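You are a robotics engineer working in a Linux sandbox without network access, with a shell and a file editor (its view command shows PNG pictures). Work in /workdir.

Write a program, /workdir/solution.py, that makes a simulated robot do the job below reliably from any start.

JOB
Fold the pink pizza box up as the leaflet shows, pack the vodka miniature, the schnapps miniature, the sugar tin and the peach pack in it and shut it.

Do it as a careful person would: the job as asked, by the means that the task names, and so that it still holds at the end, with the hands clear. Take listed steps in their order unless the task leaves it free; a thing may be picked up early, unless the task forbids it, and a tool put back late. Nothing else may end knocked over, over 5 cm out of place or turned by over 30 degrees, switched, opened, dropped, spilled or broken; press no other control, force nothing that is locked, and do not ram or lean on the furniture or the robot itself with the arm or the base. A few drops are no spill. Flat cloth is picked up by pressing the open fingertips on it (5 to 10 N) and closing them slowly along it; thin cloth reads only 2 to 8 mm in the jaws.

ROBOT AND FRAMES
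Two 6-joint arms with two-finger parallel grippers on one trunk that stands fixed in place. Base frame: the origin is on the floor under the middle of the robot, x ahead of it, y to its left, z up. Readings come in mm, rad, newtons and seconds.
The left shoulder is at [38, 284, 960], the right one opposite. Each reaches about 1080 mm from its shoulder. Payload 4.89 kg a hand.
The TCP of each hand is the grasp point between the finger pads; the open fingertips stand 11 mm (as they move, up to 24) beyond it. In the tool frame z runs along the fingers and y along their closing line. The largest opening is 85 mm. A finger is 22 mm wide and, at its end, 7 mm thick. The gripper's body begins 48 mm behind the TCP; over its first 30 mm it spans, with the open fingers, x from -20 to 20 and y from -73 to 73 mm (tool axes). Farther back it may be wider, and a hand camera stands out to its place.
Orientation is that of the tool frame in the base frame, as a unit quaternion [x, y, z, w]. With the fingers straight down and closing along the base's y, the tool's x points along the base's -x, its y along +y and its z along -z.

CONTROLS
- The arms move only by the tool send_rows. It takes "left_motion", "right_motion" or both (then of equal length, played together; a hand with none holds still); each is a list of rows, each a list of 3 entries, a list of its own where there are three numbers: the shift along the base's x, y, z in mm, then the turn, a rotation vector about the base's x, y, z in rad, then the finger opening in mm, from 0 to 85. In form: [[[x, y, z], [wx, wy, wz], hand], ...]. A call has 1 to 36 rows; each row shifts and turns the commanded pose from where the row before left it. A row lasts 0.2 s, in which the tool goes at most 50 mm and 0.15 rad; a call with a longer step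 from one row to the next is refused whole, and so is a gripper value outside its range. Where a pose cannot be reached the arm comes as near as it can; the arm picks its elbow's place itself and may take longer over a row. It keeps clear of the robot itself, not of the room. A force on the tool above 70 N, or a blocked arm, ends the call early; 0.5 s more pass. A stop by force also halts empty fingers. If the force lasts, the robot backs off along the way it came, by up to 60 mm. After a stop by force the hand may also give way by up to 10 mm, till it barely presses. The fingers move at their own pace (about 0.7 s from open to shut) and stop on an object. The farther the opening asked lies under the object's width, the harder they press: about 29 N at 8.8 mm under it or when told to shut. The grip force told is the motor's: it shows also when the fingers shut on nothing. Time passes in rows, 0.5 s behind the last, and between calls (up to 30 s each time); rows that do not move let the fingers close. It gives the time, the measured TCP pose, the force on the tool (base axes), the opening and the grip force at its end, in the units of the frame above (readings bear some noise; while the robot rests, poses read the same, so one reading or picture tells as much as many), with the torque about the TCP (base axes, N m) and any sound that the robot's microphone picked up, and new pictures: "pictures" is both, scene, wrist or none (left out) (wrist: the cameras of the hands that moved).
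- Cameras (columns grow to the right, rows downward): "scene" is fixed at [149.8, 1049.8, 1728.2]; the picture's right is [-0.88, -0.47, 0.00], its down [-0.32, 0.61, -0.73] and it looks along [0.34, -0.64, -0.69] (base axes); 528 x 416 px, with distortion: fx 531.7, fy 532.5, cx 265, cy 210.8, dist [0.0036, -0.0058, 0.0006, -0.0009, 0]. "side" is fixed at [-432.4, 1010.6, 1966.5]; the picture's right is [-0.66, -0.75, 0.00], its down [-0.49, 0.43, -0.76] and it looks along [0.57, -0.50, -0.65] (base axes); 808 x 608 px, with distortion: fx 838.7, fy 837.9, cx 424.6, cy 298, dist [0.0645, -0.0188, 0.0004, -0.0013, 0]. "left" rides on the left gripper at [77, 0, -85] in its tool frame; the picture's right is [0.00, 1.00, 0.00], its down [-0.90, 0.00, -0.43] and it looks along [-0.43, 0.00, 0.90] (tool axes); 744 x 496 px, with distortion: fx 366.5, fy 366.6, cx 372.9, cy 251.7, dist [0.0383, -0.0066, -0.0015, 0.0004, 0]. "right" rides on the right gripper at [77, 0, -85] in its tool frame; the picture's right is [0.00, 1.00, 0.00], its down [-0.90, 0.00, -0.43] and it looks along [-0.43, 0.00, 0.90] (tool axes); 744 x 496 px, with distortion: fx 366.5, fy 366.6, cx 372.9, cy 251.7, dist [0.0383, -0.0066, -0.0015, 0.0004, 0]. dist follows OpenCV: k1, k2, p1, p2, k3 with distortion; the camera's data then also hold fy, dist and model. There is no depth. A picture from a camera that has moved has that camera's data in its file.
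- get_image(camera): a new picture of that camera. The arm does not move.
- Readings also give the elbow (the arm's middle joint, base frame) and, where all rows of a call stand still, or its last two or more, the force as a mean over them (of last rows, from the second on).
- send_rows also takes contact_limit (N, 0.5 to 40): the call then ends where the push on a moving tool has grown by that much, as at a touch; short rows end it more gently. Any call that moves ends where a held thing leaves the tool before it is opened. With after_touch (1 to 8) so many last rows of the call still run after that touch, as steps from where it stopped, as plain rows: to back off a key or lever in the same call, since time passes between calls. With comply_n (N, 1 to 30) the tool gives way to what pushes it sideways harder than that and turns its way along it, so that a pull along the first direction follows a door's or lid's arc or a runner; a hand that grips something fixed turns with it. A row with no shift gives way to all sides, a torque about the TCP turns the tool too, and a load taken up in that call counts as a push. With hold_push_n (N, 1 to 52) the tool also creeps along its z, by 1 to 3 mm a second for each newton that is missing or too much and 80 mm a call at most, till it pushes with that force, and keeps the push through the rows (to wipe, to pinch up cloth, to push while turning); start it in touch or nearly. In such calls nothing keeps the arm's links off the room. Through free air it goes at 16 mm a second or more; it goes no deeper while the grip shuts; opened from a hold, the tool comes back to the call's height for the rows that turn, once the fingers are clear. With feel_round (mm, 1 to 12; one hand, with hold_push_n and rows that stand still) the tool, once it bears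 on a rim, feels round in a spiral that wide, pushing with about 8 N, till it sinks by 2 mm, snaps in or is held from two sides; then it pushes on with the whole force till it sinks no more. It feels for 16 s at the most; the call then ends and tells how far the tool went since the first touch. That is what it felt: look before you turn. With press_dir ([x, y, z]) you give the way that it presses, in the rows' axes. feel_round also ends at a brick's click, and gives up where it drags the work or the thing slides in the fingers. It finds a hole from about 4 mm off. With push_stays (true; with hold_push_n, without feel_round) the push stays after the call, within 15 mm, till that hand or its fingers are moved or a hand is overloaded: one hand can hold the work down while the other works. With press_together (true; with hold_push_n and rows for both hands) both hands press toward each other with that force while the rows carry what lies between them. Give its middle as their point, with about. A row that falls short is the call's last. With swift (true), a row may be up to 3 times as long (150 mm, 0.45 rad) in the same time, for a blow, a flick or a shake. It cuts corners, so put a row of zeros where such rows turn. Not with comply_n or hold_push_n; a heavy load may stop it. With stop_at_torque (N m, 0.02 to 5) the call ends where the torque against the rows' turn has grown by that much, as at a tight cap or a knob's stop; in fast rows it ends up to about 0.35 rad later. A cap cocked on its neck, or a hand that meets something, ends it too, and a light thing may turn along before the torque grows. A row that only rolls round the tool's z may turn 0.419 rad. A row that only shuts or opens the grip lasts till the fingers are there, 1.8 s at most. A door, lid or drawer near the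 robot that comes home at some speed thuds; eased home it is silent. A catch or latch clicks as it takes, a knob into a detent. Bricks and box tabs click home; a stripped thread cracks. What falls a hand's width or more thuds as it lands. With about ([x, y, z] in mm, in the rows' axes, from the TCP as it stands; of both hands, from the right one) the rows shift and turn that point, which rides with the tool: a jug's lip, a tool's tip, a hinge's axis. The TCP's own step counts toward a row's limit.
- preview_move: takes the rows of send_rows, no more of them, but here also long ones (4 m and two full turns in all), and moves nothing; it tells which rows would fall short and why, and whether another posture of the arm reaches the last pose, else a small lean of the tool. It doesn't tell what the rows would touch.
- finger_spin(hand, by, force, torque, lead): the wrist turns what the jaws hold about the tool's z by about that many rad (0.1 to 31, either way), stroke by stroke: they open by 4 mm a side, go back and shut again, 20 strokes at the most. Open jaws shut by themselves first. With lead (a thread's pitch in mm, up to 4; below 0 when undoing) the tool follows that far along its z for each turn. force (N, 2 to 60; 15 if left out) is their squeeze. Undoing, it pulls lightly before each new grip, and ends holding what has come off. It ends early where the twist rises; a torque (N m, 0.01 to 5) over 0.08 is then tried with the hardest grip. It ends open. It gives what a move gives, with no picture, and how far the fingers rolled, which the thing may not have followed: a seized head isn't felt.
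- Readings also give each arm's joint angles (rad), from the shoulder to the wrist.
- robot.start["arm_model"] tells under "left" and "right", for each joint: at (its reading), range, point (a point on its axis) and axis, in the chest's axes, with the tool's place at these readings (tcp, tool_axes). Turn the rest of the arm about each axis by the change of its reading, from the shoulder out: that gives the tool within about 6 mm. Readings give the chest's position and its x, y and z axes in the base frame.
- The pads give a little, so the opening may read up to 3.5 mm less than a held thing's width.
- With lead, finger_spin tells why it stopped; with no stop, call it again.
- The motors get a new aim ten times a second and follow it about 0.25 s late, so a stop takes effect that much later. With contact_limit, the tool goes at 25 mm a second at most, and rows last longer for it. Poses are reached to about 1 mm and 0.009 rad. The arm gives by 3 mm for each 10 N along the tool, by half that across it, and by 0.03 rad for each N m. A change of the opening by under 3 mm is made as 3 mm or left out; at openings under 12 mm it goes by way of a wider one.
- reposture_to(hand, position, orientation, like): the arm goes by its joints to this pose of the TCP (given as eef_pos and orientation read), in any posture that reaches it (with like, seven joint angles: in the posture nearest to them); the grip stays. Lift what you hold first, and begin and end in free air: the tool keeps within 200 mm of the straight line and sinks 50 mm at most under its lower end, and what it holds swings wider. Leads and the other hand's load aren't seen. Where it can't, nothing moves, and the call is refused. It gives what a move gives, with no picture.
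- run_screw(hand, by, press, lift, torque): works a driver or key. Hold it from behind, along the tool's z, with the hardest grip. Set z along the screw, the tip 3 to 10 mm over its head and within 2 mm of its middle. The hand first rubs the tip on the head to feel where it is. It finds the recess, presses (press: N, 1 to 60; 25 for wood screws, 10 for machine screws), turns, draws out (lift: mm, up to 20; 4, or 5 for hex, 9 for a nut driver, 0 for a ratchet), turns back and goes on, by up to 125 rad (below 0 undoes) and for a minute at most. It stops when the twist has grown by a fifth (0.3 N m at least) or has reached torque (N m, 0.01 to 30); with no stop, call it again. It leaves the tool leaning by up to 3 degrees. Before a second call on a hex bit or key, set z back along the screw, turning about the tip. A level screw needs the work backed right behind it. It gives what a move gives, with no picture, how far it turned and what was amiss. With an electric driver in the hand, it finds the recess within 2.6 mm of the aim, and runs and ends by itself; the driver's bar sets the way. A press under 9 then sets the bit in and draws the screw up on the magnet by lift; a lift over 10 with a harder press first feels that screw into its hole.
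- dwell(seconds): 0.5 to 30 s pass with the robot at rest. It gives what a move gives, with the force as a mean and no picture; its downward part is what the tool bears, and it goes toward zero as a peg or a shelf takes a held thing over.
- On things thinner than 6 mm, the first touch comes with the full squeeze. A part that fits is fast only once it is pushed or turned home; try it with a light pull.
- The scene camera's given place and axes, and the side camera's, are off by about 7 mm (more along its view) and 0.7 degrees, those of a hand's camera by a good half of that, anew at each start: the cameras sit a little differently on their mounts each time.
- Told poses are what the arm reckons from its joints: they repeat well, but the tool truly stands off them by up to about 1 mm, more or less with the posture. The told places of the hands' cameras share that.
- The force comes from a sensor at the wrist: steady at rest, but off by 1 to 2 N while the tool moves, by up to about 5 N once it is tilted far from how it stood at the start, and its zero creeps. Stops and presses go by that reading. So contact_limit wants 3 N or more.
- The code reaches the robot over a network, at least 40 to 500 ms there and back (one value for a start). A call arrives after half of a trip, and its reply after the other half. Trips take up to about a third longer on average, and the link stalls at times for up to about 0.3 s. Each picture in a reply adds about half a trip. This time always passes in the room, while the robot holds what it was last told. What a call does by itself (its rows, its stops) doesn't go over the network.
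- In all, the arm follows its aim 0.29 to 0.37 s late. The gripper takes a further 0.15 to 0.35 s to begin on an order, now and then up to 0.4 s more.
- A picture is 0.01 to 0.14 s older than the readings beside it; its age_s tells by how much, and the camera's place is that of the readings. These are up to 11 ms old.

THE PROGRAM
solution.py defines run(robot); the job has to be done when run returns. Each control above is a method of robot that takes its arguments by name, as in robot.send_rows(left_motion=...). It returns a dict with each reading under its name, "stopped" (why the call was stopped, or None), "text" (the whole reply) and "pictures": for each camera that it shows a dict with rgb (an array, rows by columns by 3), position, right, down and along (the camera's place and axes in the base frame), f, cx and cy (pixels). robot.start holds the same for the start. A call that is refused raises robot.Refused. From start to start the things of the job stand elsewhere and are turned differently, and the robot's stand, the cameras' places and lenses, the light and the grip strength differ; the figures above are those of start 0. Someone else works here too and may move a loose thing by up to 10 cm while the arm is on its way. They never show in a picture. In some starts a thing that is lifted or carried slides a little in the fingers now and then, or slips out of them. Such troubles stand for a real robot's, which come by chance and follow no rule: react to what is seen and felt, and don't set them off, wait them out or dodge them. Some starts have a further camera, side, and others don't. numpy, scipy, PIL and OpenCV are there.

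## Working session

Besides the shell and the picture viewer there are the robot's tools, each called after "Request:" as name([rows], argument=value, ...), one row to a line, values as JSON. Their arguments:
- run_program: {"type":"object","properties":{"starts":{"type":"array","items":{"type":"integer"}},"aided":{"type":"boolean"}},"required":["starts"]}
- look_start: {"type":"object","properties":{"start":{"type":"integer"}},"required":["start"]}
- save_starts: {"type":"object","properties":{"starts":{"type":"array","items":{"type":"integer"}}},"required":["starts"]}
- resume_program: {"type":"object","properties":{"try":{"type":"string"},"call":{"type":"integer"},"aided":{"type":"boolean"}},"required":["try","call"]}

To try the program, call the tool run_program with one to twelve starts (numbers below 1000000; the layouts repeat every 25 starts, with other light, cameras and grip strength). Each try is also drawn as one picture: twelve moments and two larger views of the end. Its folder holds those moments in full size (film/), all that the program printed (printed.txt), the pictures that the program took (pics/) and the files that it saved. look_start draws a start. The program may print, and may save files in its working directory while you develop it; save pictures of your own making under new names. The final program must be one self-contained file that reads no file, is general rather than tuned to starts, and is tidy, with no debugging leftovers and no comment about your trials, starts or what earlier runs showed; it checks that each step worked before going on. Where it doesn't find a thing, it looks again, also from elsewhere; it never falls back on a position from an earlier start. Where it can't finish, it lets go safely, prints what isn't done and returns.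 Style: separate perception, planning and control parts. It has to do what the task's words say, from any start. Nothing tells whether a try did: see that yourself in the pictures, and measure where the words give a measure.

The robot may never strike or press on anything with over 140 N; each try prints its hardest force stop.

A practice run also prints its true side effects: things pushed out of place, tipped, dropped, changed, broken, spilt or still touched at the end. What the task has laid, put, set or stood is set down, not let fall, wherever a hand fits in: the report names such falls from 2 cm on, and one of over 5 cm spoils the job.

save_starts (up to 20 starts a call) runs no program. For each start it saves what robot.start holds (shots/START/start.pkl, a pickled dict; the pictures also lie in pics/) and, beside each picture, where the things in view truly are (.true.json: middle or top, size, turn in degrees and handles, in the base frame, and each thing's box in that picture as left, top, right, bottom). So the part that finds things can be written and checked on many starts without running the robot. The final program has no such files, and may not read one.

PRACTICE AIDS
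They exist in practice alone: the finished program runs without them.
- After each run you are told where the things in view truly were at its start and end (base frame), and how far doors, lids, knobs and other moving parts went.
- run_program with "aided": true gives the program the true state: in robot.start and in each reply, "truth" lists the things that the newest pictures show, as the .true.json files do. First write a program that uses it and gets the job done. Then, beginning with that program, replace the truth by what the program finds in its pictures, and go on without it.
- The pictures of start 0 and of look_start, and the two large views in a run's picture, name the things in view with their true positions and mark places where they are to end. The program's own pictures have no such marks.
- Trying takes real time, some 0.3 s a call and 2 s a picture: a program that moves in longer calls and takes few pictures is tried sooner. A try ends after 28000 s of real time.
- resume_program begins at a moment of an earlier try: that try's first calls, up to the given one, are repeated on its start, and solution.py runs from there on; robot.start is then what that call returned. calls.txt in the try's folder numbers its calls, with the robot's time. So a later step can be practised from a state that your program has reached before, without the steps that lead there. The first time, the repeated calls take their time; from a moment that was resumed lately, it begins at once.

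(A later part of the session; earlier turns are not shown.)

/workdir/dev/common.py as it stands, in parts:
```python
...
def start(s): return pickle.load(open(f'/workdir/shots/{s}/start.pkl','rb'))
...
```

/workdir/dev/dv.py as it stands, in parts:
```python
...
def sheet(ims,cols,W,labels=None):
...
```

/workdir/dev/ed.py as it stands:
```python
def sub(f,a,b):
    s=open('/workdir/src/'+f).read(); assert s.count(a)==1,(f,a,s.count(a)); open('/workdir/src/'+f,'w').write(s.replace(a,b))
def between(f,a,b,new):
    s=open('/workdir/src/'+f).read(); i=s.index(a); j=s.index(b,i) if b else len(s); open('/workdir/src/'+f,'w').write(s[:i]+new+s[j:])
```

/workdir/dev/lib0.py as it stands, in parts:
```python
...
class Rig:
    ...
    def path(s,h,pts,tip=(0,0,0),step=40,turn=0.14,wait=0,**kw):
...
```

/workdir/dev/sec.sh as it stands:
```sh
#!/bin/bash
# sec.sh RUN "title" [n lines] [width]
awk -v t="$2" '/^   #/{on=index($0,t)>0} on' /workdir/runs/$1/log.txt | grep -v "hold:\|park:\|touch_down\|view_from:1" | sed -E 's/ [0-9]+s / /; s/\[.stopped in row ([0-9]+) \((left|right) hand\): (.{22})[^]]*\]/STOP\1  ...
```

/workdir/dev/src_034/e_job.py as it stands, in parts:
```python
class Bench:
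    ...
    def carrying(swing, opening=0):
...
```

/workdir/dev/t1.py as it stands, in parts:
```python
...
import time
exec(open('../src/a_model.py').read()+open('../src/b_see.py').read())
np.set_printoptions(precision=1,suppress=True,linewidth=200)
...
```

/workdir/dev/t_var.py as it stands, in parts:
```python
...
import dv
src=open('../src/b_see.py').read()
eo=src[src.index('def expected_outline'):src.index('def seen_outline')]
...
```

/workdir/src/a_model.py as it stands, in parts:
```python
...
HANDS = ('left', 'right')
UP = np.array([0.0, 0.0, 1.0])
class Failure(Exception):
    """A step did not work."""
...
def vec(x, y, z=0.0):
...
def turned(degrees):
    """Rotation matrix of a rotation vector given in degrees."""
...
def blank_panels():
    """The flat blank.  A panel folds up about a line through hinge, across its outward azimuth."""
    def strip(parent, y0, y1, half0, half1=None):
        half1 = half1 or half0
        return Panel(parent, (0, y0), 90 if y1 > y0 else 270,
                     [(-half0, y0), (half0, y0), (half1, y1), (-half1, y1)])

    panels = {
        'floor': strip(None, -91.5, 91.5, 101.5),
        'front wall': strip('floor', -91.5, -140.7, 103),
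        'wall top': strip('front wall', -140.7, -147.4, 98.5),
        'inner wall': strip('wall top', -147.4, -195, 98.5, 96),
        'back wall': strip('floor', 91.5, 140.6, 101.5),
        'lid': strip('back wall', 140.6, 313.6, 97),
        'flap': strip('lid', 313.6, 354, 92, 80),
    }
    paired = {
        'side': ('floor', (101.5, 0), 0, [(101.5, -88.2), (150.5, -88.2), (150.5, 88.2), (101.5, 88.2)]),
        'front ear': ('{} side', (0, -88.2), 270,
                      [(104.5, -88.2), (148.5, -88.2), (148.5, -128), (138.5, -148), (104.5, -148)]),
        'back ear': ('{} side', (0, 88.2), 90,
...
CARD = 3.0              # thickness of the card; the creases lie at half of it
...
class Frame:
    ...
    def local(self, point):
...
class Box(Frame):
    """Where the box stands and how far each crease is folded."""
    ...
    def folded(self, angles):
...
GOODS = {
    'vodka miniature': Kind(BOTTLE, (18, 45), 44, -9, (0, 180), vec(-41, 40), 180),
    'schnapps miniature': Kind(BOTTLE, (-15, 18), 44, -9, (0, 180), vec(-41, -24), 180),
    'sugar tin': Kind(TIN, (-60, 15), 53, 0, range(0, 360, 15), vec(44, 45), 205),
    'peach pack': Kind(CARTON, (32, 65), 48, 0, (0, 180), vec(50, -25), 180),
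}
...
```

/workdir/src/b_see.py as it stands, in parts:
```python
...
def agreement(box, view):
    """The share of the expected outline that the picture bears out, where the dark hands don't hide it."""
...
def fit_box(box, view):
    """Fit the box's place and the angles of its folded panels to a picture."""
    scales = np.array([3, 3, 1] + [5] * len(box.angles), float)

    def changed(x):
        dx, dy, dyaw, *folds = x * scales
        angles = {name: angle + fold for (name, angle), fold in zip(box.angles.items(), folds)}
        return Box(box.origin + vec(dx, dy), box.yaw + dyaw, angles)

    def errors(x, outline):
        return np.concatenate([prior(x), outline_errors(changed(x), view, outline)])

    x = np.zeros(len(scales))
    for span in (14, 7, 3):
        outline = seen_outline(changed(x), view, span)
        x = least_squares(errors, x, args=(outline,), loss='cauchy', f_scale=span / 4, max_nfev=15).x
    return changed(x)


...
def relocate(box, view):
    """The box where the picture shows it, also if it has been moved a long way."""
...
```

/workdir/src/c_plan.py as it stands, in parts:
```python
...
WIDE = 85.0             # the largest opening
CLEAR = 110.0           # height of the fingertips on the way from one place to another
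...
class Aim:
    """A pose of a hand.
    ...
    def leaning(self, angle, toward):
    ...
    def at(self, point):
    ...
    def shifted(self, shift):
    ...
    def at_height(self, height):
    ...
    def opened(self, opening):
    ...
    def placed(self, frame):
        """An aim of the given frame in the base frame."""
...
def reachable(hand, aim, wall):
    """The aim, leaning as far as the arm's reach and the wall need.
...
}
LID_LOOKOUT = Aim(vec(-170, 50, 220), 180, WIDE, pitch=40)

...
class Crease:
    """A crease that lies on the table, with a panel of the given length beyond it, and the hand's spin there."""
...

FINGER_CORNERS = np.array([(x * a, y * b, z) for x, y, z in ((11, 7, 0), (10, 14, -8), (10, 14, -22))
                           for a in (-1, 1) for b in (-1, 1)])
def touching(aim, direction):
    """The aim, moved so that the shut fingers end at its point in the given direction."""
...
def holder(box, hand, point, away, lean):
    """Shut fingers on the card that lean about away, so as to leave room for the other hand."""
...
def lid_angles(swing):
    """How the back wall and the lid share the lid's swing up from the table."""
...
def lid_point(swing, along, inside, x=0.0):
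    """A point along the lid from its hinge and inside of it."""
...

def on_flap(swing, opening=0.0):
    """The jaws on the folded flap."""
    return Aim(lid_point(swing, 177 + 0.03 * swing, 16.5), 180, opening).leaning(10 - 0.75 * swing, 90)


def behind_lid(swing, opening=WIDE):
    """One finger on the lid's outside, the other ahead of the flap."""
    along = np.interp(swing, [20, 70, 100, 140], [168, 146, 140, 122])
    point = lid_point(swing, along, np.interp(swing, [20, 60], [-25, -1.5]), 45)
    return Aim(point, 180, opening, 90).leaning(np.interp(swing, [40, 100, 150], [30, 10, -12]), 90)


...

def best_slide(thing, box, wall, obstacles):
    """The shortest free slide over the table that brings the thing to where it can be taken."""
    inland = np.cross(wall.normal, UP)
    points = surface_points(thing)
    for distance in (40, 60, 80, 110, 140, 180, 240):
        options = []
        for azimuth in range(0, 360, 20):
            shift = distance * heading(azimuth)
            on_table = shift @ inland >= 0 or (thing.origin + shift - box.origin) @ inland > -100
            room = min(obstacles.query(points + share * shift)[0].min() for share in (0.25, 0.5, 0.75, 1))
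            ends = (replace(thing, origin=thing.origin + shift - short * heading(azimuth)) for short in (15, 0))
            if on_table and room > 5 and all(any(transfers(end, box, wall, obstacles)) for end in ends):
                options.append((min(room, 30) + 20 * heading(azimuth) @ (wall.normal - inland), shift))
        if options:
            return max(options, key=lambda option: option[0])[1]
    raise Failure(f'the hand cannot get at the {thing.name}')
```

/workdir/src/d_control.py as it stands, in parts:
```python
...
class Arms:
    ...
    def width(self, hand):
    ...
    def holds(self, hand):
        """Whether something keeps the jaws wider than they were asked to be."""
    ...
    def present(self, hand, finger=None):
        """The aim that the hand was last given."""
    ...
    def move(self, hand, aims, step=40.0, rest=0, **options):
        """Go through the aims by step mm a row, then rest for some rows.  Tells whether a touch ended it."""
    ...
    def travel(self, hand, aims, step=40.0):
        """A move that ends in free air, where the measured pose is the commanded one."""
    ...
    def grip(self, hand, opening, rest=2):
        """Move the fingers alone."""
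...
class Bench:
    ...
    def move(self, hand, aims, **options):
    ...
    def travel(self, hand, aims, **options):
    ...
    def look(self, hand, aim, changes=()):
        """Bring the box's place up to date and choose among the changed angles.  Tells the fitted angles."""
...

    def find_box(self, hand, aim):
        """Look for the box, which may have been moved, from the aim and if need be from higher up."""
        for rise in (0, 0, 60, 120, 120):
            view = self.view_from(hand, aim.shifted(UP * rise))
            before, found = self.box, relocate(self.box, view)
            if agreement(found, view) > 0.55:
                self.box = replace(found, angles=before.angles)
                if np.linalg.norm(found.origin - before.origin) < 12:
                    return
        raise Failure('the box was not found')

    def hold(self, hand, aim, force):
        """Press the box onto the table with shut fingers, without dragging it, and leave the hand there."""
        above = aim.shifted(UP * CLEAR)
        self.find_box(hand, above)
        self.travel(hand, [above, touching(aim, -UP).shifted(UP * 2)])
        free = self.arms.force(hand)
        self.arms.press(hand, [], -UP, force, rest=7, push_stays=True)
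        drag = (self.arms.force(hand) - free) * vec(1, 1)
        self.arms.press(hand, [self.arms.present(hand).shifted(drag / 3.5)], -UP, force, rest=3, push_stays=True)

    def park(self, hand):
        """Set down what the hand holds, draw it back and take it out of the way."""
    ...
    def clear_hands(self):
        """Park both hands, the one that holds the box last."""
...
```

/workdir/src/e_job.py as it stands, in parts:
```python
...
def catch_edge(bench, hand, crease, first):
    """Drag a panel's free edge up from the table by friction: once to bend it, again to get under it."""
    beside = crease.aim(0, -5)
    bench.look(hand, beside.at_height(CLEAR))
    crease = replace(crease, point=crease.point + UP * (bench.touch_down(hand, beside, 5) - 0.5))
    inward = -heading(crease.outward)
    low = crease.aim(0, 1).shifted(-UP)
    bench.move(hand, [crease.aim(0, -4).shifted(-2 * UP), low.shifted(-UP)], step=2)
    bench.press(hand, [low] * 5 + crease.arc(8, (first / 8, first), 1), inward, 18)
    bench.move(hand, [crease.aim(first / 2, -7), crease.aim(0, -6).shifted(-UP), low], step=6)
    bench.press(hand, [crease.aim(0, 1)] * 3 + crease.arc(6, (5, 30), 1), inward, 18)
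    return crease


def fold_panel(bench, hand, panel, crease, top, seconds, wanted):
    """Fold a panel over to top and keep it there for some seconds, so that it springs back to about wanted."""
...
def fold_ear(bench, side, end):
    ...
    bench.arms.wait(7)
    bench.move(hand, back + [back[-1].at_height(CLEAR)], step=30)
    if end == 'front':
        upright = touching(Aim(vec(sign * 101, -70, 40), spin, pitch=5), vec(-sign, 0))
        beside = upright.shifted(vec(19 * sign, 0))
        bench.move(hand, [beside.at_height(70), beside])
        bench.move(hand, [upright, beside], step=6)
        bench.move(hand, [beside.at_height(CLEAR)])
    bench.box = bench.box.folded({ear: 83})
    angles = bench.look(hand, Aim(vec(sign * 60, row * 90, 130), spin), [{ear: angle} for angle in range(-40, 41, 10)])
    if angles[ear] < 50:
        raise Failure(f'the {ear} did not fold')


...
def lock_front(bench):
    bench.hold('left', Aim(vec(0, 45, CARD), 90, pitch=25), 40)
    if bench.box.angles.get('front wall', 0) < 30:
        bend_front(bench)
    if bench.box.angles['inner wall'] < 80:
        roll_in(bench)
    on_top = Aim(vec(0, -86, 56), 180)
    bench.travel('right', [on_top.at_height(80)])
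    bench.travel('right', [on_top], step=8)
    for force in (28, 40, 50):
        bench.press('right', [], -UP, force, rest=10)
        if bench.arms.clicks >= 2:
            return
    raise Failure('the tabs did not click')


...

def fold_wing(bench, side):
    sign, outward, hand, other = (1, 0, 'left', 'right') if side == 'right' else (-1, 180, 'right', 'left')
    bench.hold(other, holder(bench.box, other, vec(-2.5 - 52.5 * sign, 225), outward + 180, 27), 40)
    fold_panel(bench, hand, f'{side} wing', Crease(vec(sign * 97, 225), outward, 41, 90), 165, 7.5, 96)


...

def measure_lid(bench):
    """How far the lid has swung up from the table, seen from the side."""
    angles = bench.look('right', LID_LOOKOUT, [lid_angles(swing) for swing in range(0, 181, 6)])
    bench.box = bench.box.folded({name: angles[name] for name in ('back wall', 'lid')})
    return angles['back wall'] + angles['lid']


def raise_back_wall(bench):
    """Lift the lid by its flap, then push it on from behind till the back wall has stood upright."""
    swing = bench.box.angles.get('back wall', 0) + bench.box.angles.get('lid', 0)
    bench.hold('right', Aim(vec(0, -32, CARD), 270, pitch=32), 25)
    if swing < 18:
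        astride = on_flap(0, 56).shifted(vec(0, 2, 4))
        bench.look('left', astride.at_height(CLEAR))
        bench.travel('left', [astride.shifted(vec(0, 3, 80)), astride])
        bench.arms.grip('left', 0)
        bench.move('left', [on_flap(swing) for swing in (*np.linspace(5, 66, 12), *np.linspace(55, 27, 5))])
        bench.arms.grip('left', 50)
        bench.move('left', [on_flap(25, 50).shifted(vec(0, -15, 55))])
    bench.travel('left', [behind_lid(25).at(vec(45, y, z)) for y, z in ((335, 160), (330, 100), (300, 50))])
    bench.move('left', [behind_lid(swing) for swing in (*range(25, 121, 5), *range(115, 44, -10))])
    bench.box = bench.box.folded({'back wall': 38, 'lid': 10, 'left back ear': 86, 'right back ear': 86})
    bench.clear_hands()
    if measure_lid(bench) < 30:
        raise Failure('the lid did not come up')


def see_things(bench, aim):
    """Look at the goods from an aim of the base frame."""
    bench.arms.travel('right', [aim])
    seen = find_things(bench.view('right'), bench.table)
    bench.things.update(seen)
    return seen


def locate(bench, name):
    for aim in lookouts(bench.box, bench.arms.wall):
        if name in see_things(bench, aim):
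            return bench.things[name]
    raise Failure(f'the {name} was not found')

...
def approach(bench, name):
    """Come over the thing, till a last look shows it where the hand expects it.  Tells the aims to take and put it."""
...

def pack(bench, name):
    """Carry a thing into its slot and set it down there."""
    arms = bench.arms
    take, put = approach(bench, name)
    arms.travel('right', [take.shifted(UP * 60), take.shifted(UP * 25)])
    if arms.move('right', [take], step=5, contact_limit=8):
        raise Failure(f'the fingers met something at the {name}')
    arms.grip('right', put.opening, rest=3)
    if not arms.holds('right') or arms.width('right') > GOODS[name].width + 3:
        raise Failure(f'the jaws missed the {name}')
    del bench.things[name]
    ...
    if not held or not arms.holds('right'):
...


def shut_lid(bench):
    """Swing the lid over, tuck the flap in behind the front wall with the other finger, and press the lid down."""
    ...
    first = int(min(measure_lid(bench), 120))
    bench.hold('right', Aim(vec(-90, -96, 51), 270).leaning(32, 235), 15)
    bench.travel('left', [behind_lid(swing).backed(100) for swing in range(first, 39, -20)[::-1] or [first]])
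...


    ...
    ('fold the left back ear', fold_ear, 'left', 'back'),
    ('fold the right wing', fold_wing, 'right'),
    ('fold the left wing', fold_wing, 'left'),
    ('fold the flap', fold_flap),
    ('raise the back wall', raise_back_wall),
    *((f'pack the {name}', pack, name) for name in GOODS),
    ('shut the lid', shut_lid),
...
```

```bash
cd /workdir && python3 - <<'E'
import sys; sys.path.insert(0,'dev')
from ed import *
sub('c_plan.py','''.leaning(10 - 0.75 * swing, 90)''','''.leaning(10 - 0.6 * swing, 90)''')
sub('c_plan.py','''    along = np.interp(swing, [20, 70, 100, 140], [168, 146, 140, 122])
    point = lid_point(swing, along, np.interp(swing, [20, 60], [-25, -1.5]), 45)''','''    along = np.interp(swing, [15, 70, 100, 140], [161, 146, 140, 122])
    point = lid_point(swing, along, np.interp(swing, [15, 65], [-16, -1.5]), 45)''')
sub('e_job.py','''(*np.linspace(5, 66, 12), *np.linspace(55, 27, 5))''','''(*range(5, 86, 5), *range(77, 26, -10))''')
sub('e_job.py','''    bench.travel('left', [behind_lid(25).at(vec(45, y, z)) for y, z in ((335, 160), (330, 100), (300, 50))])
    bench.move('left', [behind_lid(swing) for swing in (*range(25, 121, 5), *range(115, 44, -10))])
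    bench.box = bench.box.folded({'back wall': 38, 'lid': 10, 'left back ear': 86, 'right back ear': 86})
''','''    bench.travel('left', [behind_lid(15).at(vec(45, y, z)) for y, z in ((335, 160), (335, 60), (320, 32))])
    bench.move('left', [behind_lid(swing) for swing in (*range(15, 121, 5), *range(115, 44, -10))])
    bench.box = bench.box.folded({'back wall': 33, 'lid': 8})
''')
sub('e_job.py','''    bench.box = bench.box.folded({ear: 83})''','''    bench.box = bench.box.folded({ear: 83 if end == 'front' else 92})''')
sub('e_job.py','for force in (28, 40, 50):','for force in (24, 32, 40, 50):')
sub('d_control.py','''    def hold(self, hand, aim, force):''','''    def box_has_moved(self):
        view = self.view('scene')
        found = relocate(self.box, view)
        return agreement(found, view) > 0.3 and np.linalg.norm(found.origin - self.box.origin) > 8

    def hold(self, hand, aim, force):''')
sub('c_plan.py','''LID_LOOKOUT =''','''BOX_LOOKOUT = Aim(vec(0, 0, 150), 180, WIDE)
LID_LOOKOUT =''')
between('e_job.py','def pack(bench','def shut_lid','''def pick_up(bench, name, take, opening):
    arms = bench.arms
    arms.travel('right', [take.shifted(UP * 60), take.shifted(UP * 25)])
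    if arms.move('right', [take], step=5, contact_limit=8):
        raise Failure(f'the fingers met something at the {name}')
    arms.grip('right', opening, rest=3)
    if not arms.holds('right') or arms.width('right') > GOODS[name].width + 3:
        raise Failure(f'the jaws missed the {name}')
    del bench.things[name]
    arms.move('right', [take.opened(opening).shifted(UP * 60)], step=20)


def put_down(bench, name, put):
    """Lower the held thing till it bears on the box's floor, and let go."""
    arms = bench.arms
    above = put.shifted(UP * 60)
    for limit in (4, 8, 12):
        bench.travel('right', [above])
        if limit > 4 or bench.box_has_moved():
            bench.find_box('right', BOX_LOOKOUT.opened(put.opening))
            bench.travel('right', [above])
        touched = arms.holds('right') and bench.move('right', [put.shifted(-UP * 8)], step=4, contact_limit=limit)
        if not touched or not arms.holds('right'):
            raise Failure(f'the {name} slipped out')
        if bench.box.local(arms.present('right').point)[2] < put.point[2] + 10:
            arms.grip('right', GOODS[name].width + 6, rest=3)
            arms.travel('right', [arms.present('right').shifted(UP * 100)], step=20)
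            return
    raise Failure(f'the {name} does not go into its place')


def pack(bench, name):
    bench.find_box('right', BOX_LOOKOUT)
    take, put = approach(bench, name)
    pick_up(bench, name, take, put.opening)
    put_down(bench, name, put)


''')
E
dev/from.sh 037_start12 raise shut
```

```text
call 245
```

Request:
resume_program(try="037_start12", call=245, aided=true)

```text
start 12: the program ran to its end; ended at 905 s after 105 calls; force stops 0; side effects: none; picture: runs/038_start12/film.png
truly, at the start (base frame, mm): pink pizza box middle [634.0, 282.0, 741.0], turned 14.0 degrees; vodka miniature middle [716.0, -164.0, 750.0], turned -75.0 degrees; pink pizza box inside top [633.0, 284.0, 743.0], turned 14.0 degrees; schnapps miniature middle [796.0, 44.0, 750.0], turned -30.0 degrees; sugar tin middle [883.0, 133.0, 750.0], turned 177.0 degrees; peach pack middle [936.0, -112.0, 750.0], turned -157.0 degrees; pink pizza box back wall middle [605.0, 395.0, 741.0], turned to -0.0 degrees (shut 90.0, open 0.0); pink pizza box left side middle [512.0, 251.0, 741.0], turned to 0.0 degrees (shut 90.0, open 0.0); pink pizza box left back ear middle [483.0, 363.0, 741.0], turned to 0.0 degrees (shut 90.0, open 0.0); pink pizza box front wall middle [663.0, 169.0, 741.0], turned to -0.0 degrees (shut 90.0, open 0.0); pink pizza box right side middle [756.0, 313.0, 741.0], turned to 0.0 degrees (shut 90.0, open 0.0); pink pizza box inner wall middle [676.0, 116.0, 741.0], turned to 0.0 degrees (shut 90.0, open 0.0); pink pizza box right back ear middle [727.0, 425.0, 741.0], turned to 0.0 degrees (shut 90.0, open 0.0); pink pizza box left front ear middle [541.0, 137.0, 741.0], turned to -0.0 degrees (shut 90.0, open 0.0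); pink pizza box lid middle [577.0, 502.0, 741.0], turned to 0.0 degrees (shut 90.0, open 0.0); pink pizza box wall top middle [670.0, 142.0, 741.0], turned to -0.0 degrees (shut 90.0, open 0.0)
truly, at the end (base frame, mm): pink pizza box middle [653.0, 182.0, 741.0], turned 13.0 degrees; vodka miniature middle [604.0, 211.0, 753.0], turned -77.0 degrees; pink pizza box inside top [652.0, 183.0, 743.0], turned 13.0 degrees; schnapps miniature middle [619.0, 151.0, 753.0], turned -77.0 degrees; sugar tin middle [685.0, 235.0, 753.0], turned -170.0 degrees; peach pack middle [706.0, 167.0, 753.0], turned -79.0 degrees; pink pizza box left front ear middle [602.0, 80.0, 766.0], turned to 89.6 degrees (shut 90.0, open 0.0); pink pizza box left side middle [554.0, 160.0, 766.0], turned to 90.0 degrees (shut 90.0, open 0.0); pink pizza box wall top middle [672.0, 95.0, 790.0], turned to 92.3 degrees (shut 90.0, open 0.0); pink pizza box left lid wing middle [558.0, 165.0, 771.0], turned to 92.6 degrees (shut 90.0, open 0.0); pink pizza box front wall middle [673.0, 92.0, 766.0], turned to 89.4 degrees (shut 90.0, open 0.0); pink pizza box inner wall middle [671.0, 99.0, 766.0], turned to 86.9 degrees (shut 90.0, open 0.0); pink pizza box lid flap middle [670.0, 103.0, 769.0], turned to 86.8 degrees (shut 90.0, open 0.0); pink pizza box lid middle [651.0, 189.0, 790.0], turned to 92.9 degrees (shut 90.0, open 0.0); pink pizza box left back ear middle [561.0, 252.0, 766.0], turned to 89.4 degrees (shut 90.0, open 0.0)
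truly, parts that move: pink pizza box back wall turns from 90 (shut) to 0 (open) degrees: -0 at the start, -0.1 to 87.4 on the way, 87.4 at the end; pink pizza box left side turns from 90 (shut) to 0 (open) degrees: 0 at the start, 0 to 90.5 on the way, 90 at the end; pink pizza box left back ear turns from 90 (shut) to 0 (open) degrees: 0 at the start, -12.8 to 156.1 on the way, 89.4 at the end; pink pizza box front wall turns from 90 (shut) to 0 (open) degrees: -0 at the start, -0 to 90.7 on the way, 89.4 at the end; pink pizza box right side turns from 90 (shut) to 0 (open) degrees: 0 at the start, 0 to 90.5 on the way, 90.1 at the end; pink pizza box inner wall turns from 90 (shut) to 0 (open) degrees: 0 at the start, 0 to 110.2 on the way, 86.9 at the end; pink pizza box right back ear turns from 90 (shut) to 0 (open) degrees: 0 at the start, -13 to 154.5 on the way, 91.3 at the end; pink pizza box left front ear turns from 90 (shut) to 0 (open) degrees: -0 at the start, -0 to 97 on the way, 89.6 at the end
calls 350 cpu 9
```

```bash
cd /workdir; dev/sec.sh 038_start12 "raise" 60 170; dev/sec.sh 038_start12 "peach" 60 170; dev/sec.sh 038_start12 "shut" 60 170; grep "put_down:9" runs/038_start12/log.txt | cut -c1-170
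```

```text
   # raise the back wall cpu 0
247 view_from:2<find_box:3 PIC right err[-0.8 -3.5]+0.2
252 view_from:2<look:2 PIC left err[0.7 0.4]-0.2
253 raise_back_wall:7 L[-0.1 319.7 22.2] p0 g56.0 F[0.3 -0.7 0.5] err[0.9 -0.9]-0.0
254 grip:3<raise_back_wall:8 L[0.1 316.5 18.3] p0 g3.2/18 F[0.2 -4.9 2.1] err[0.9 -0.9]-0.0 FL=79
255 raise_back_wall:9 L[1.2 290.1 109.9] p1 g3.2/18 F[2.9 -0. 1.3] err[0.9 -0.9]-0.0 LID=15 FL=69
256 grip:3<raise_back_wall:10 L[0.5 288.5 112.7] p0 g49.7 F[-0. -0.2 0.3] err[0.9 -0.9]-0.0 LID=11 FL=66
257 raise_back_wall:11 L[0.4 277.8 158. ] p0 g49.7 F[0.2 -0.3 -0.2] err[0.9 -0.9]-0.0
258 raise_back_wall:12 L[44.9 282.9 53.2] p0 g85.1 F[0.4 -0.6 0. ] err[0.9 -0.9]-0.0 FL=74
259 raise_back_wall:13 L[45.2 209.5 148.4] p0 g85.1 F[-0.1 -1.1 -0.4] err[0.9 -0.9]-0.0 LID=13 FL=67
263 view_from:2<look:2 PIC right err[0.6 -1.4]+0.1
   # pack the peach pack cpu 7
316 view_from:2<find_box:3 PIC right err[-0.8 -1.3]+0.2
317 see_things:2<approach:13 R[211.9 -347.9 73. ] p20 g64.4 F[0.1 -1.6 -1.6] err[0.5 0.1]+0.2
318 see_things:3<approach:13 PIC right err[0.5 0.1]+0.2
319 pick_up:2<pack:3 R[213.6 -346.7 37.6] p20 g64.4 F[0.3 -1.2 -1.6] err[0.5 0.1]+0.2
320 pick_up:3<pack:3 R[213.8 -347.4 13.2] p20 g64.4 F[0.2 -1.7 -1.5] err[0.5 0.1]+0.2
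321 grip:3<pick_up:5 R[214.5 -348.4 10.1] p20 g49.1/11 F[0.2 -1.8 -1.4] err[0.5 0.1]+0.2
322 pick_up:9<pack:3 R[213.9 -347.1 73.9] p20 g49.1/11 F[0.5 -1.1 -2.1] err[0.5 0.1]+0.2 peac[213. -346. 74.]y281t0
323 put_down:5<pack:4 R[49.7 -24.8 74.2] p20 g49.1/11 F[-0.8 -0.7 -1.5] err[0.3 0.1]+0.4 peac[49. -26. 74.]y360t8
324 box_has_moved:1<put_down:6 PIC scene err[0.3 0.1]+0.4
325 put_down:9<pack:4 R[50. -24.9 16.2] p20 g49.1/11 F[-0.5 -0.5 -0.8] err[0.3 0.1]+0.4 peac[49. -26. 16.]y360t8
326 grip:3<put_down:13 R[49.7 -24.9 17.1] p20 g54.0 F[-0.7 -0.4 -0.8] err[0.3 0.1]+0.4 peac[49. -26. 13.]y359t0
327 put_down:14<pack:4 R[49.6 -24.8 117.5] p20 g54.0 F[-0.8 -0.3 -0.9] err[0.3 0.1]+0.4
   # shut the lid cpu 8
330 view_from:2<find_box:3 PIC right err[0.3 0.1]+0.5
332 view_from:2<look:2 PIC right err[-1. -0.]+0.3
334 view_from:2<find_box:3 PIC right err[-1.1 -0.5]+0.3
338 shut_lid:5 L[45. 267.8 228.1] p-0 g85.1 F[-0. -1.1 -0.6] err[-4.3 -4.9]+0.2
339 shut_lid:6 L[44.6 -10.3 171.4] p0 g85.1 F[-0.6 0.1 1.1] err[-4.3 -4.9]+0.2 LID=29
340 shut_lid:7 L[45.2 -64.9 84.9] p0 g85.1 F[0.6 0.3 2.3] err[-4.2 -4.8]+0.1 LID=68
341 shut_lid:8 L[45. -47.8 87.4] p0 g52.0/4 F[-0.2 -0.4 1.8] err[-4.2 -4.8]+0.1 LID=70 FL=115
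342 shut_lid:9 L[45. -52.9 69.2] p0 g52.0/4 F[0.4 -1.1 3.2] err[-4.2 -4.8]+0.1 LID=80 FL=113
343 shut_lid:10 L[44.9 -70.5 64.8] p0 g85.1 F[0.1 0.8 1.7] err[-4.2 -4.8]+0.1 LID=82 FL=92
344 shut_lid:11 L[45.6 -72.5 42.3] p0 g85.1 F[-0.3 -0.1 1.6] err[-4.1 -4.7]-0.0 LID=93 FL=87
345 shut_lid:12 L[45.3 -70.3 64.1] p0 g84.8 F[0.2 -0.7 -0.2] err[-4.1 -4.7]-0.0
349 view_from:2<look:2 PIC right err[-4.2 -4.8]-0.0
277 731s put_down:9<pack:4 R[-49.8 39.9 9.8] p5 g43.9/19 F[-0.1 -0.2 -1. ] err[0.9 0.5 0.3]+0.3 vodk[-40. 40. 14.]y0t0
294 767s put_down:9<pack:4 R[-49.3 -23.5 9.1] p0 g43.9/18 F[-0. -0.1 0.2] err[-0.5 -1. 0.3]+0.3 schn[-40. -24. 14.]y0t0
311 804s put_down:9<pack:4 R[44.4 44.9 13.3] p25 g52.4/18 F[-0.5 -0.1 -0.1] err[-0.8 -1.3 0.3]+0.2 suga[42. 44. 13.]y267t0
325 838s put_down:9<pack:4 R[50. -24.9 16.2] p20 g49.1/11 F[-0.5 -0.5 -0.8] err[0.3 0.1 0.3]+0.4 peac[49. -26. 16.]y360t8
```

View /workdir/runs/038_start12/film.png

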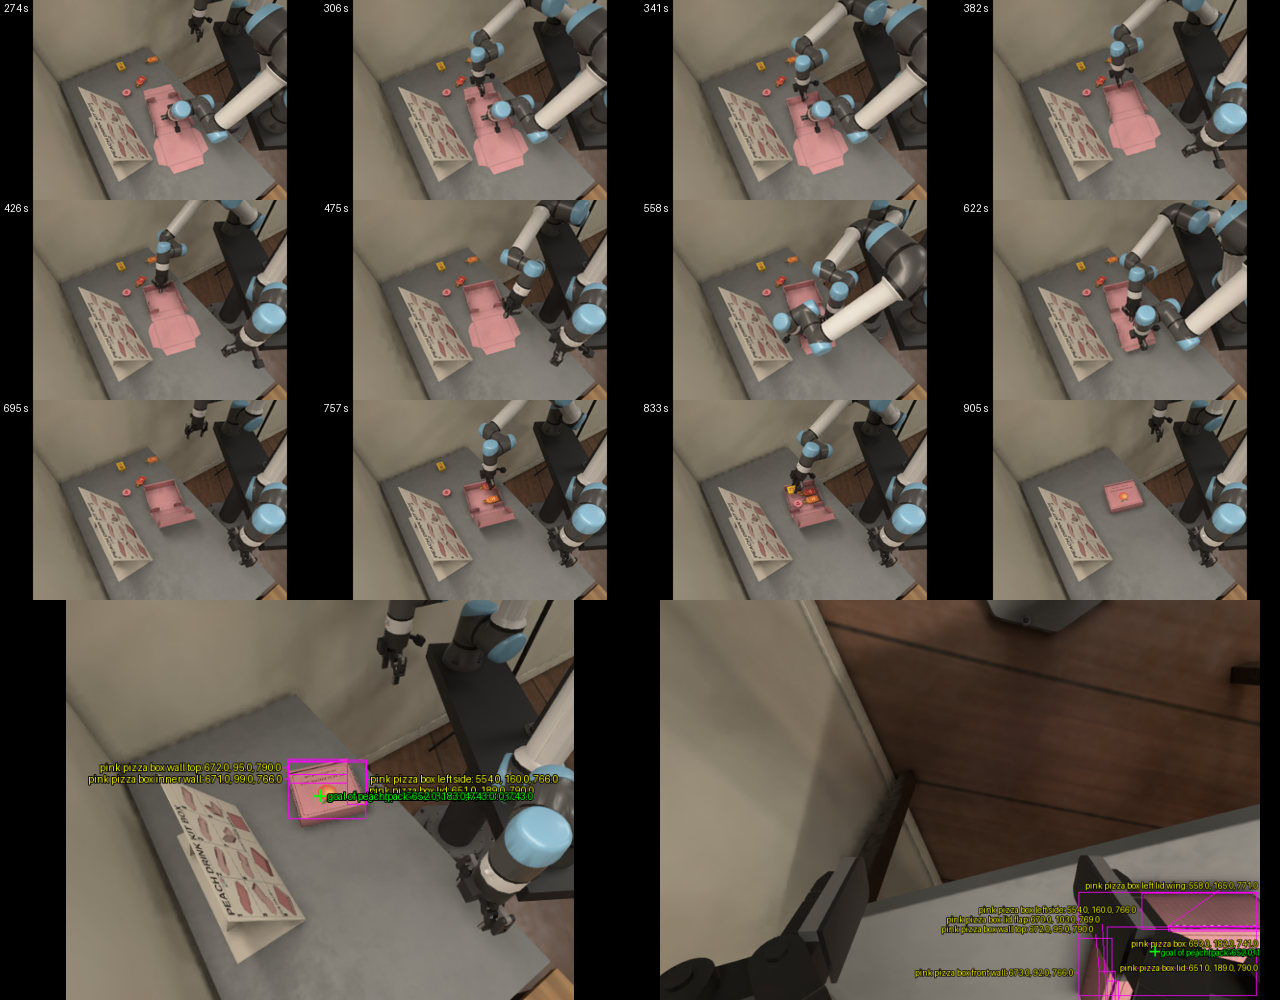

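```bash
cd /workdir && ls; find . -iname "*leaf*" | head; ls runs | head -50 | tr '\n' ' '; ls runs/001*/ runs/002*/ runs/001*/pics runs/002*/pics | tr '\n' ' '
```

```text
dev
pics
runs
shots
solution.py
src
start0
003_start18 004_start4 005_start0 006_start0 007_start0 008_start0 009_start0 010_start0 011_start0 012_start0 013_start0 014_start0 015_start0 016_start0 017_start0 018_start0 019_start0 020_start0 021_start0 022_start0 023_start0 024_start0 025_start0 026_start0 027_start0 028_start0 029_start0 030_start0 031_start0 032_start0 033_start12 033_start13 033_start20 034_start16 034_start18 034_start20 034_start6 035_start12 035_start13 035_start18 035_start6 036_start12 037_start12 038_start12 ls: cannot access 'runs/001*/': No such file or directory
ls: cannot access 'runs/002*/': No such file or directory
ls: cannot access 'runs/001*/pics': No such file or directory
ls: cannot access 'runs/002*/pics': No such file or directory
```

```bash
cd /workdir; ls pics | head; ls runs/003_start18/pics runs/004_start4/pics runs/005_start0/pics | tr '\n' ' '; python3 - <<'E'
import sys; sys.path.insert(0,'dev')
from dv import *
fs=[f for r in ('003_start18','004_start4') for f in sorted(glob.glob(f'runs/{r}/pics/*.png')) if '/000_' not in f][:12]
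sheet([cv2.imread(f) for f in fs],4,300,[f[5:8]+f[-14:] for f in fs])
E
```

```text
runs/003_start18/pics: 000_left.json 000_left.png 000_right.json 000_right.png 000_scene.json 000_scene.png 000_side.json 000_side.png  runs/004_start4/pics: 000_left.json 000_left.png 000_right.json 000_right.png 000_scene.json 000_scene.png 000_side.json 000_side.png 001_left.json 001_left.png 002_left.json 002_left.png 003_left.json 003_left.png 005_left.json 005_left.png 006_left.json 006_left.png 008_left.json 008_left.png 008_scene.json 008_scene.png 009_left.json 009_left.png 010_left.json 010_left.png 011_left.json 011_left.png 013_left.json 013_left.png 014_left.json 014_left.png 015_left.json 015_left.png 017_left.json 017_left.png 018_left.json 018_left.png 019_left.json 019_left.png 021_left.json 021_left.png 022_left.json 022_left.png 023_left.json 023_left.png  runs/005_start0/pics: 000_left.json 000_left.png 000_right.json 000_right.png 000_scene.json 000_scene.png 000_side.json 000_side.png 021_left.json 021_left.png 021_scene.json 021_scene.png 036_side.json 036_side.png 037_left.json 037_left.png 038_right.json 038_right.png 
```

View /workdir/dev/m.png

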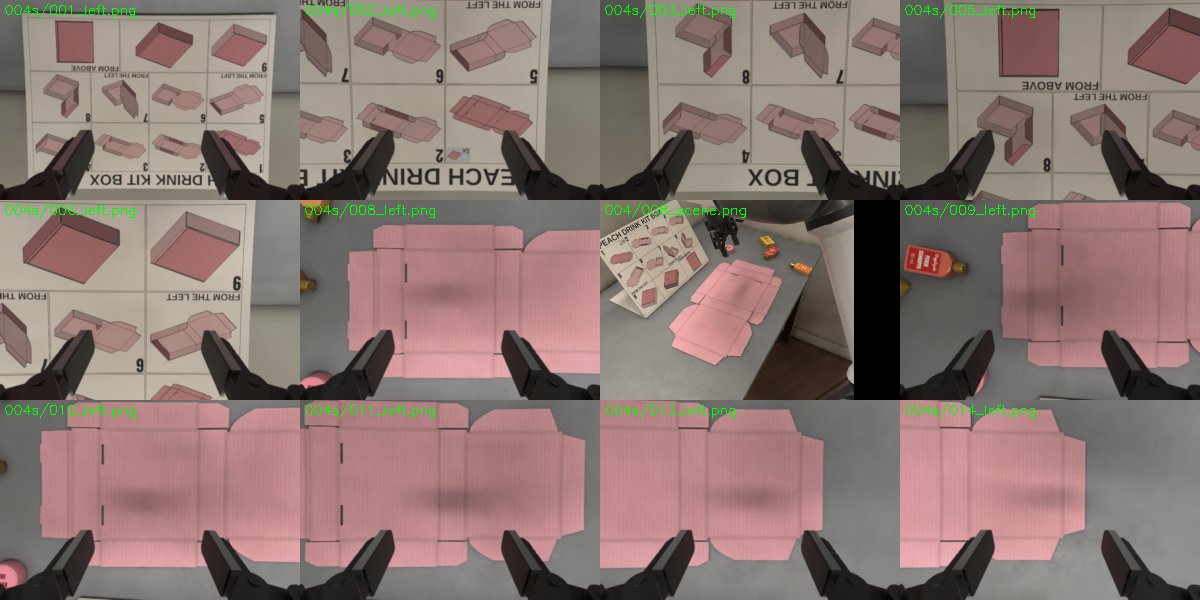

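```bash
cd /workdir && python3 - <<'E'
import sys; sys.path.insert(0,'dev')
from dv import *
sheet([cv2.imread(f'runs/004_start4/pics/{n}_left.png')[::-1,::-1].copy() for n in ('001','003')],2,744)
E
```

```text
(no output)
```

View /workdir/dev/m.png

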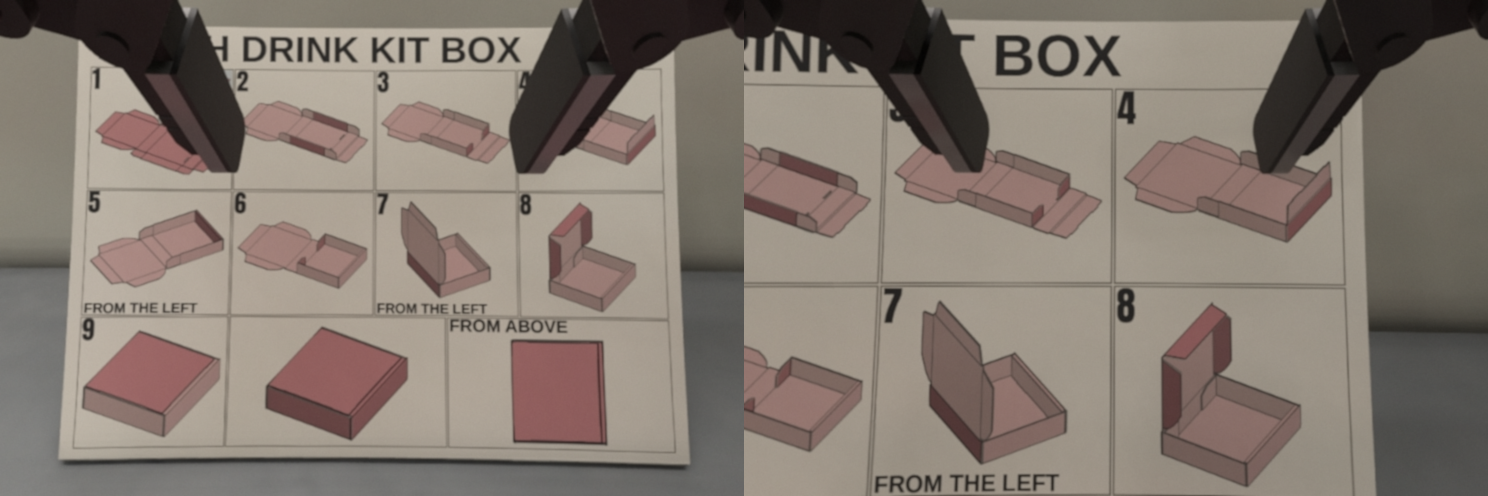

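```bash
cd /workdir && python3 - <<'E'
import sys; sys.path.insert(0,'dev')
from ed import *
# carrying level
sub('c_plan.py','''def best_slide(''','''def carrying(start, end, wall):
    """Aims between two others that keep the held thing level, or else lift it by as much as its end dips."""
    aims = []
    for share in np.linspace(0, 1, 11)[1:]:
        spin, roll, pitch = start.angles() + share * (end.angles() - start.angles())
        level = Aim(start.point + share * (end.point - start.point), spin, end.opening, None, roll, pitch)
        aim = reachable('right', level, wall)
        aims.append(aim.shifted(UP * np.hypot(aim.pitch - end.pitch, aim.roll)))
    return aims


def best_slide(''')
sub('e_job.py','''        bench.travel('right', [above])
        if limit > 4 or bench.box_has_moved():
            bench.find_box('right', BOX_LOOKOUT.opened(put.opening))
''','''        arms.travel('right', carrying(arms.present('right').at_height(bench.table + above.point[2]),
                                      above.placed(bench.box), arms.wall))
        if limit > 4 or bench.box_has_moved():
            bench.find_box('right', above.at(BOX_LOOKOUT.point))
''')
# keep a better estimate
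sub('d_control.py','''    def find_box(self, hand, aim):
        """Look for the box, which may have been moved, from the aim and if need be from higher up."""''','''    def find_box(self, hand, aim, slack=0):
        """Look for the box from the aim, and if need be from higher up.  A shift within slack is not believed."""''')
sub('d_control.py','''            before, found = self.box, relocate(self.box, view)
            if agreement(found, view) > 0.55:
                self.box = replace(found, angles=before.angles)
                if np.linalg.norm(found.origin - before.origin) < 12:
                    return
''','''            found = relocate(self.box, view)
            shift = np.linalg.norm(found.origin - self.box.origin)
            if agreement(found, view) > 0.5:
                if shift > slack:
                    self.box = replace(found, angles=self.box.angles)
                if shift < 12:
                    return
''')
sub('d_control.py','''    def hold(self, hand, aim, force):
        """Press the box onto the table with shut fingers, without dragging it, and leave the hand there."""
        above = aim.shifted(UP * CLEAR)
        self.find_box(hand, above)
        self.travel(hand, [above, touching(aim, -UP).shifted(UP * 2)])
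''','''    def hold(self, hand, aim, force, way_in=(), slack=0):
        """Press the box onto the table with shut fingers, without dragging it, and leave the hand there."""
        way = [*way_in, touching(aim, -UP).shifted(UP * 2)]
        above = way[0].shifted(UP * CLEAR)
        self.find_box(hand, above, slack)
        self.travel(hand, [above, *way])
''')
sub('e_job.py','''.leaning(32, 235), 15)''','''.leaning(32, 235), 15, slack=10)''')
E
rm -rf dev/src_038; cp -r src dev/src_038
python3 - <<'E'
import sys; sys.path.insert(0,'dev')
from ed import *
sub('a_model.py',"""strip(None, -91.5, 91.5, 101.5)""","""strip(None, 91.5, -91.5, 101.5)""")
sub('a_model.py',"""strip('floor', 91.5, 140.6, 101.5)""","""strip(None, 91.5, 140.6, 101.5)""")
sub('a_model.py','''    """The flat blank.  A panel folds up about a line through hinge, across its outward azimuth."""''','''    """The flat blank.

    A panel folds up from its parent about a line through hinge, across its outward azimuth.
    The floor and the back wall both count from the table, on which the crease between them lies.
    """''')
sub('b_see.py','''    scales = np.array([3, 3, 1] + [5] * len(box.angles), float)
''','''    free = [name for name, angle in box.angles.items() if angle]
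    scales = np.array([3, 3, 1] + [5] * len(free), float)
''')
sub('b_see.py','''        angles = {name: angle + fold for (name, angle), fold in zip(box.angles.items(), folds)}
        return Box(box.origin + vec(dx, dy), box.yaw + dyaw, angles)
''','''        moved = replace(box, origin=box.origin + vec(dx, dy), yaw=box.yaw + dyaw)
        return moved.folded({name: box.angles[name] + fold for name, fold in zip(free, folds)})
''')
between('c_plan.py','def on_flap','def behind_lid','''def behind_flap(swing):
    """One finger under the flap that is not yet folded."""
    point = lid_point(swing, 191, np.interp(swing, [0, 30], [18, 3]))
    return Aim(point, 180, WIDE, 90).leaning(np.interp(swing, [40, 120], [30, 0]), 90)


def onto_lid(aim):
    """The way on which the fingers take the raised lid down to the table, where they end at the aim."""
    hinge = vec(aim.point[0], 91.5)
    return [aim.at(hinge + turned(vec(angle, 0)) @ (aim.point - hinge)).leaning(min(angle, 40) / 2, 270)
            for angle in range(58, 3, -6)]


''')
between('e_job.py','def fold_wing','def see_things','''def measure_lid(bench):
    """How far the lid has swung up from the table, seen from the side."""
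    angles = bench.look('right', LID_LOOKOUT, [lid_angles(swing) for swing in range(0, 181, 6)])
    bench.box = bench.box.folded({name: angles[name] for name in ('back wall', 'lid')})
    return angles['back wall'] + angles['lid']


def raise_back_wall(bench):
    """Lift the lid's far edge and push it on till the back wall stands at the ears.  It springs part way back."""
    bench.hold('right', Aim(vec(0, -32, CARD), 270, pitch=32), 40)
    crease = catch_edge(bench, 'left', FLAP_CREASE, 34)
    bench.move('left', [crease.aim(40, 8)] + [behind_flap(swing) for swing in range(0, 121, 5)], step=12)
    bench.move('left', [behind_flap(swing) for swing in range(115, 34, -10)])
    bench.box = bench.box.folded({'back wall': 33, 'lid': 8, 'flap': 15})
    bench.clear_hands()
    if measure_lid(bench) < 28:
        raise Failure('the lid did not come up')


def fold_on_lid(bench, hand, holding, panel, *fold):
    """Fold a panel of the lid while the other hand holds the lid flat, which tips the tray up."""
    other, = set(HANDS) - {hand}
    at_rest = {name: bench.box.angles.get(name, 0) for name in ('floor', 'back wall', 'lid')}
    bench.hold(other, holding, 40, onto_lid(holding))
    way_out = bench.placed(onto_lid(holding)[::-1])
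    bench.box = bench.box.folded({'floor': sum(at_rest.values()) - 10, 'back wall': 0, 'lid': 0})
    try:
        fold_panel(bench, hand, panel, *fold)
    finally:
        bench.box = bench.box.folded(at_rest)
        bench.park(hand)
        bench.arms.travel(other, way_out)


def fold_wing(bench, side):
    sign, outward, hand = (1, 0, 'left') if side == 'right' else (-1, 180, 'right')
    holding = holder(bench.box, side, vec(-2.5 - 52.5 * sign, 225), outward + 180, 27)
    fold_on_lid(bench, hand, holding, f'{side} wing', Crease(vec(sign * 97, 225), outward, 41, 90), 165, 7.5, 96)


def fold_flap(bench):
    """The flap is left short of square: its spring against the front wall keeps the lid shut."""
    fold_on_lid(bench, 'left', holder(bench.box, 'right', vec(0, 175), 270, 22), 'flap', FLAP_CREASE, 135, 0, 68)


''')
sub('c_plan.py','''FINGER_CORNERS = np''','''FLAP_CREASE = Crease(vec(0, 313.6), 90, 40.4, 180)
FINGER_CORNERS = np''')
sub('e_job.py','''    bench.look(hand, beside.at_height(CLEAR))''','''    bench.find_box(hand, beside.at_height(CLEAR))''')
sub('e_job.py','''    ('raise the back wall', raise_back_wall),
''','')
sub('e_job.py','''    ('fold the right wing',''','''    ('raise the back wall', raise_back_wall),
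    ('fold the right wing',''')
E
cat dev/dry.py
```

```text
from dv import *
import dv,sys
from scipy.spatial.distance import cdist
W=pickle.load(open('/workdir/dev/walls.pkl','rb'))
def spheres(hand,tcp,R,w):
    sp,ro,pi=tool_angles(R); aim=Aim(tcp,sp,w,None,ro,pi); aim=aim.shifted(R@aim.tip()); side=1 if hand=='left' else -1
    S=SHOULDERS[hand]; e=forearm_end(hand,aim); d=e-S; D=np.linalg.norm(d); n=heading(azimuth_of(d)+90); up=np.cross(d/D,n)
    a=(425**2-392**2+D*D)/(2*D); el=S+d/D*a+up*np.sqrt(max(425**2-a*a,0)); o=-side*n; z=R[:,2]; wr=tcp-242*z; j5=e+134*o; l=(wr-j5)/100
    C=[(S+138*o,el+138*o,56),(el+160*o,el-10*o,58),(el,e,42),(e-5*o,j5,42),(j5-20*l,wr,42),(wr-20*z,tcp-110*z,42),(tcp-70*z+(46+w/10)*R[:,1],tcp-70*z-(46+w/10)*R[:,1],19),(tcp+R@vec(77,25,-95),tcp+R@vec(77,-25,-95),20)]
    C+=[(aim.point+s*(w/2+5)*R[:,1]-8*z,aim.point+s*(w/2+12)*R[:,1]-50*z,12) for s in(1,-1)]
    j6=np.degrees(np.arctan2(np.cross(-l,R[:,0])@-z,-l@R[:,0]))
    return np.concatenate([np.c_[np.linspace(p,q,k),[r]*k,[i]*k] for i,(p,q,r) in enumerate(C) for k in[int(np.linalg.norm(p-q)/25)+2]]),D,j6
NAMES='upper elbow fore w1 w2 w3 knuck cam fing fing'.split()
class Fake:
    def __init__(s,i):
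        s.start=start(i); s.i=i; s.st={h:[np.array(s.start[h+'_eef_pos']),Rotation.from_quat(s.start[h+'_orientation']).as_matrix(),85.] for h in HANDS}; s.worst={}; s.t=0
        s.sp={h:spheres(h,*s.st[h])[0] for h in HANDS}
        t=truth(i)['pink pizza box']; s.box=Box(vec(*t['centre'][:2],740),t['yaw'])
    def rec(s,k,v,what):
        if v<s.worst.get(k,(1e9,))[0]: s.worst[k]=(round(v),what)
    def reply(s,text='',stopped=None):
        o=dict(text=text+'\nheard: click, click',stopped=stopped)
        for h,(p,R,w) in s.st.items(): o.update({h+'_eef_pos':p,h+'_orientation':Rotation.from_matrix(R).as_quat(),h+'_force':np.zeros(3),h+'_grip_width':max(w,2),h+'_finger_force':20*(sys._getframe(1).f_locals.get('tag','').startswith(('pack>','make_room>grip')) and not 'see_th' in sys._getframe(1).f_locals['tag'] and w!=36)})
        return o
    def dwell(s,seconds): s.t+=seconds; return s.reply()
    def send_rows(s,**kw):
        f=sys._getframe(1); names=[]
        while f:
            if f.f_code.co_name not in('move','travel','<module>','<listcomp>'): names.append(f"{f.f_code.co_name}:{f.f_lineno-f.f_code.co_firstlineno}")
            f=f.f_back
        tag=names[-1].split(':')[0]+'>'+'<'.join(names[:2]); full=s.title+'>'+names[0]
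        for h in HANDS:
            rows=kw.get(h+'_motion',[]); st=s.st[h]; other=HANDS[h=='left']
            if kw.get('contact_limit')==3: rows=rows[:len(rows)//2]
            for k,(d,w,g) in enumerate(rows):
                assert np.linalg.norm(d)<=50 and np.linalg.norm(w)<=.15 and 0<=g<=85,(tag,d,w,g)
                st[0]=st[0]+d; st[1]=Rotation.from_rotvec(w).as_matrix()@st[1]; st[2]=g; s.t+=.2
                if k%2 and k<len(rows)-1: continue
                a,D,j6=spheres(h,*st); s.sp[h]=a; b=s.sp[other]
                M=cdist(a[:,:3],b[:,:3])-a[:,3:4]-b[:,3]; u,v=np.unravel_index(M.argmin(),M.shape)
                s.rec('arm '+s.title,M.min(),f'{full} {h[0]}{NAMES[int(a[u,4])]}-{NAMES[int(b[v,4])]}')
                s.rec('reach',(816-D)*4,full); s.rec('j6',(175-abs(j6))*3,full); s.rec('near',D-170,full)
                s.rec('wall',(a[:,:3]@W[s.i][0]-W[s.i][1]-a[:,3]).min()+10,full)
        s.t+=.75
        return s.reply('as much as was asked','x') if kw.get('contact_limit',9)<5 else s.reply()

def one(i):
    f=Fake(i); b=Bench(f); T=truth(i); out=[]
    b.view=lambda c:None; b.arms.holds=lambda h:sys._getframe(1).f_code.co_name!='park'
    def look(h,a,ch=()): b.travel(h,[a]); return b.box.angles
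    b.look=look; b.find_box=look
    things={n:Thing(vec(*T[n]['centre'][:2],740),T[n]['yaw']+90,n) for n in GOODS}
    dv.find_things=lambda *a:dict(things); dv.find_wall=lambda *a:Wall(*W[i])
    def sl(bench,thing,shift): SL(bench,thing,shift); things[thing.name]=bench.things[thing.name]; out.append(f'SLIDE {thing.name[:4]} {shift[:2]}')
    dv.slide=sl
    def ap(bench,name): r=AP(bench,name); things.pop(name); out.append(f'p{r[0].pitch}'); return r
    dv.approach=ap
    dv.search_box=lambda *a:f.box; dv.calibrate=lambda *a:(replace(f.box,origin=f.box.origin.copy()),{}); dv.agreement=lambda *a:1
    try:
        for f.title,step,*args in STEPS: step(b,*args); b.clear_hands()
    except Failure as e: out.append(f'FAIL {f.title} {e}')
    return f"{i} {round(f.t)} {' '.join(out)} {[(k.split()[0],)+v for k,v in f.worst.items() if v[0]<16]}"
SL=dv.slide; AP=dv.approach
from multiprocessing import Pool
for r in Pool(4).imap(one,[int(x) for x in sys.argv[1:]] or range(25)): print(r)
```

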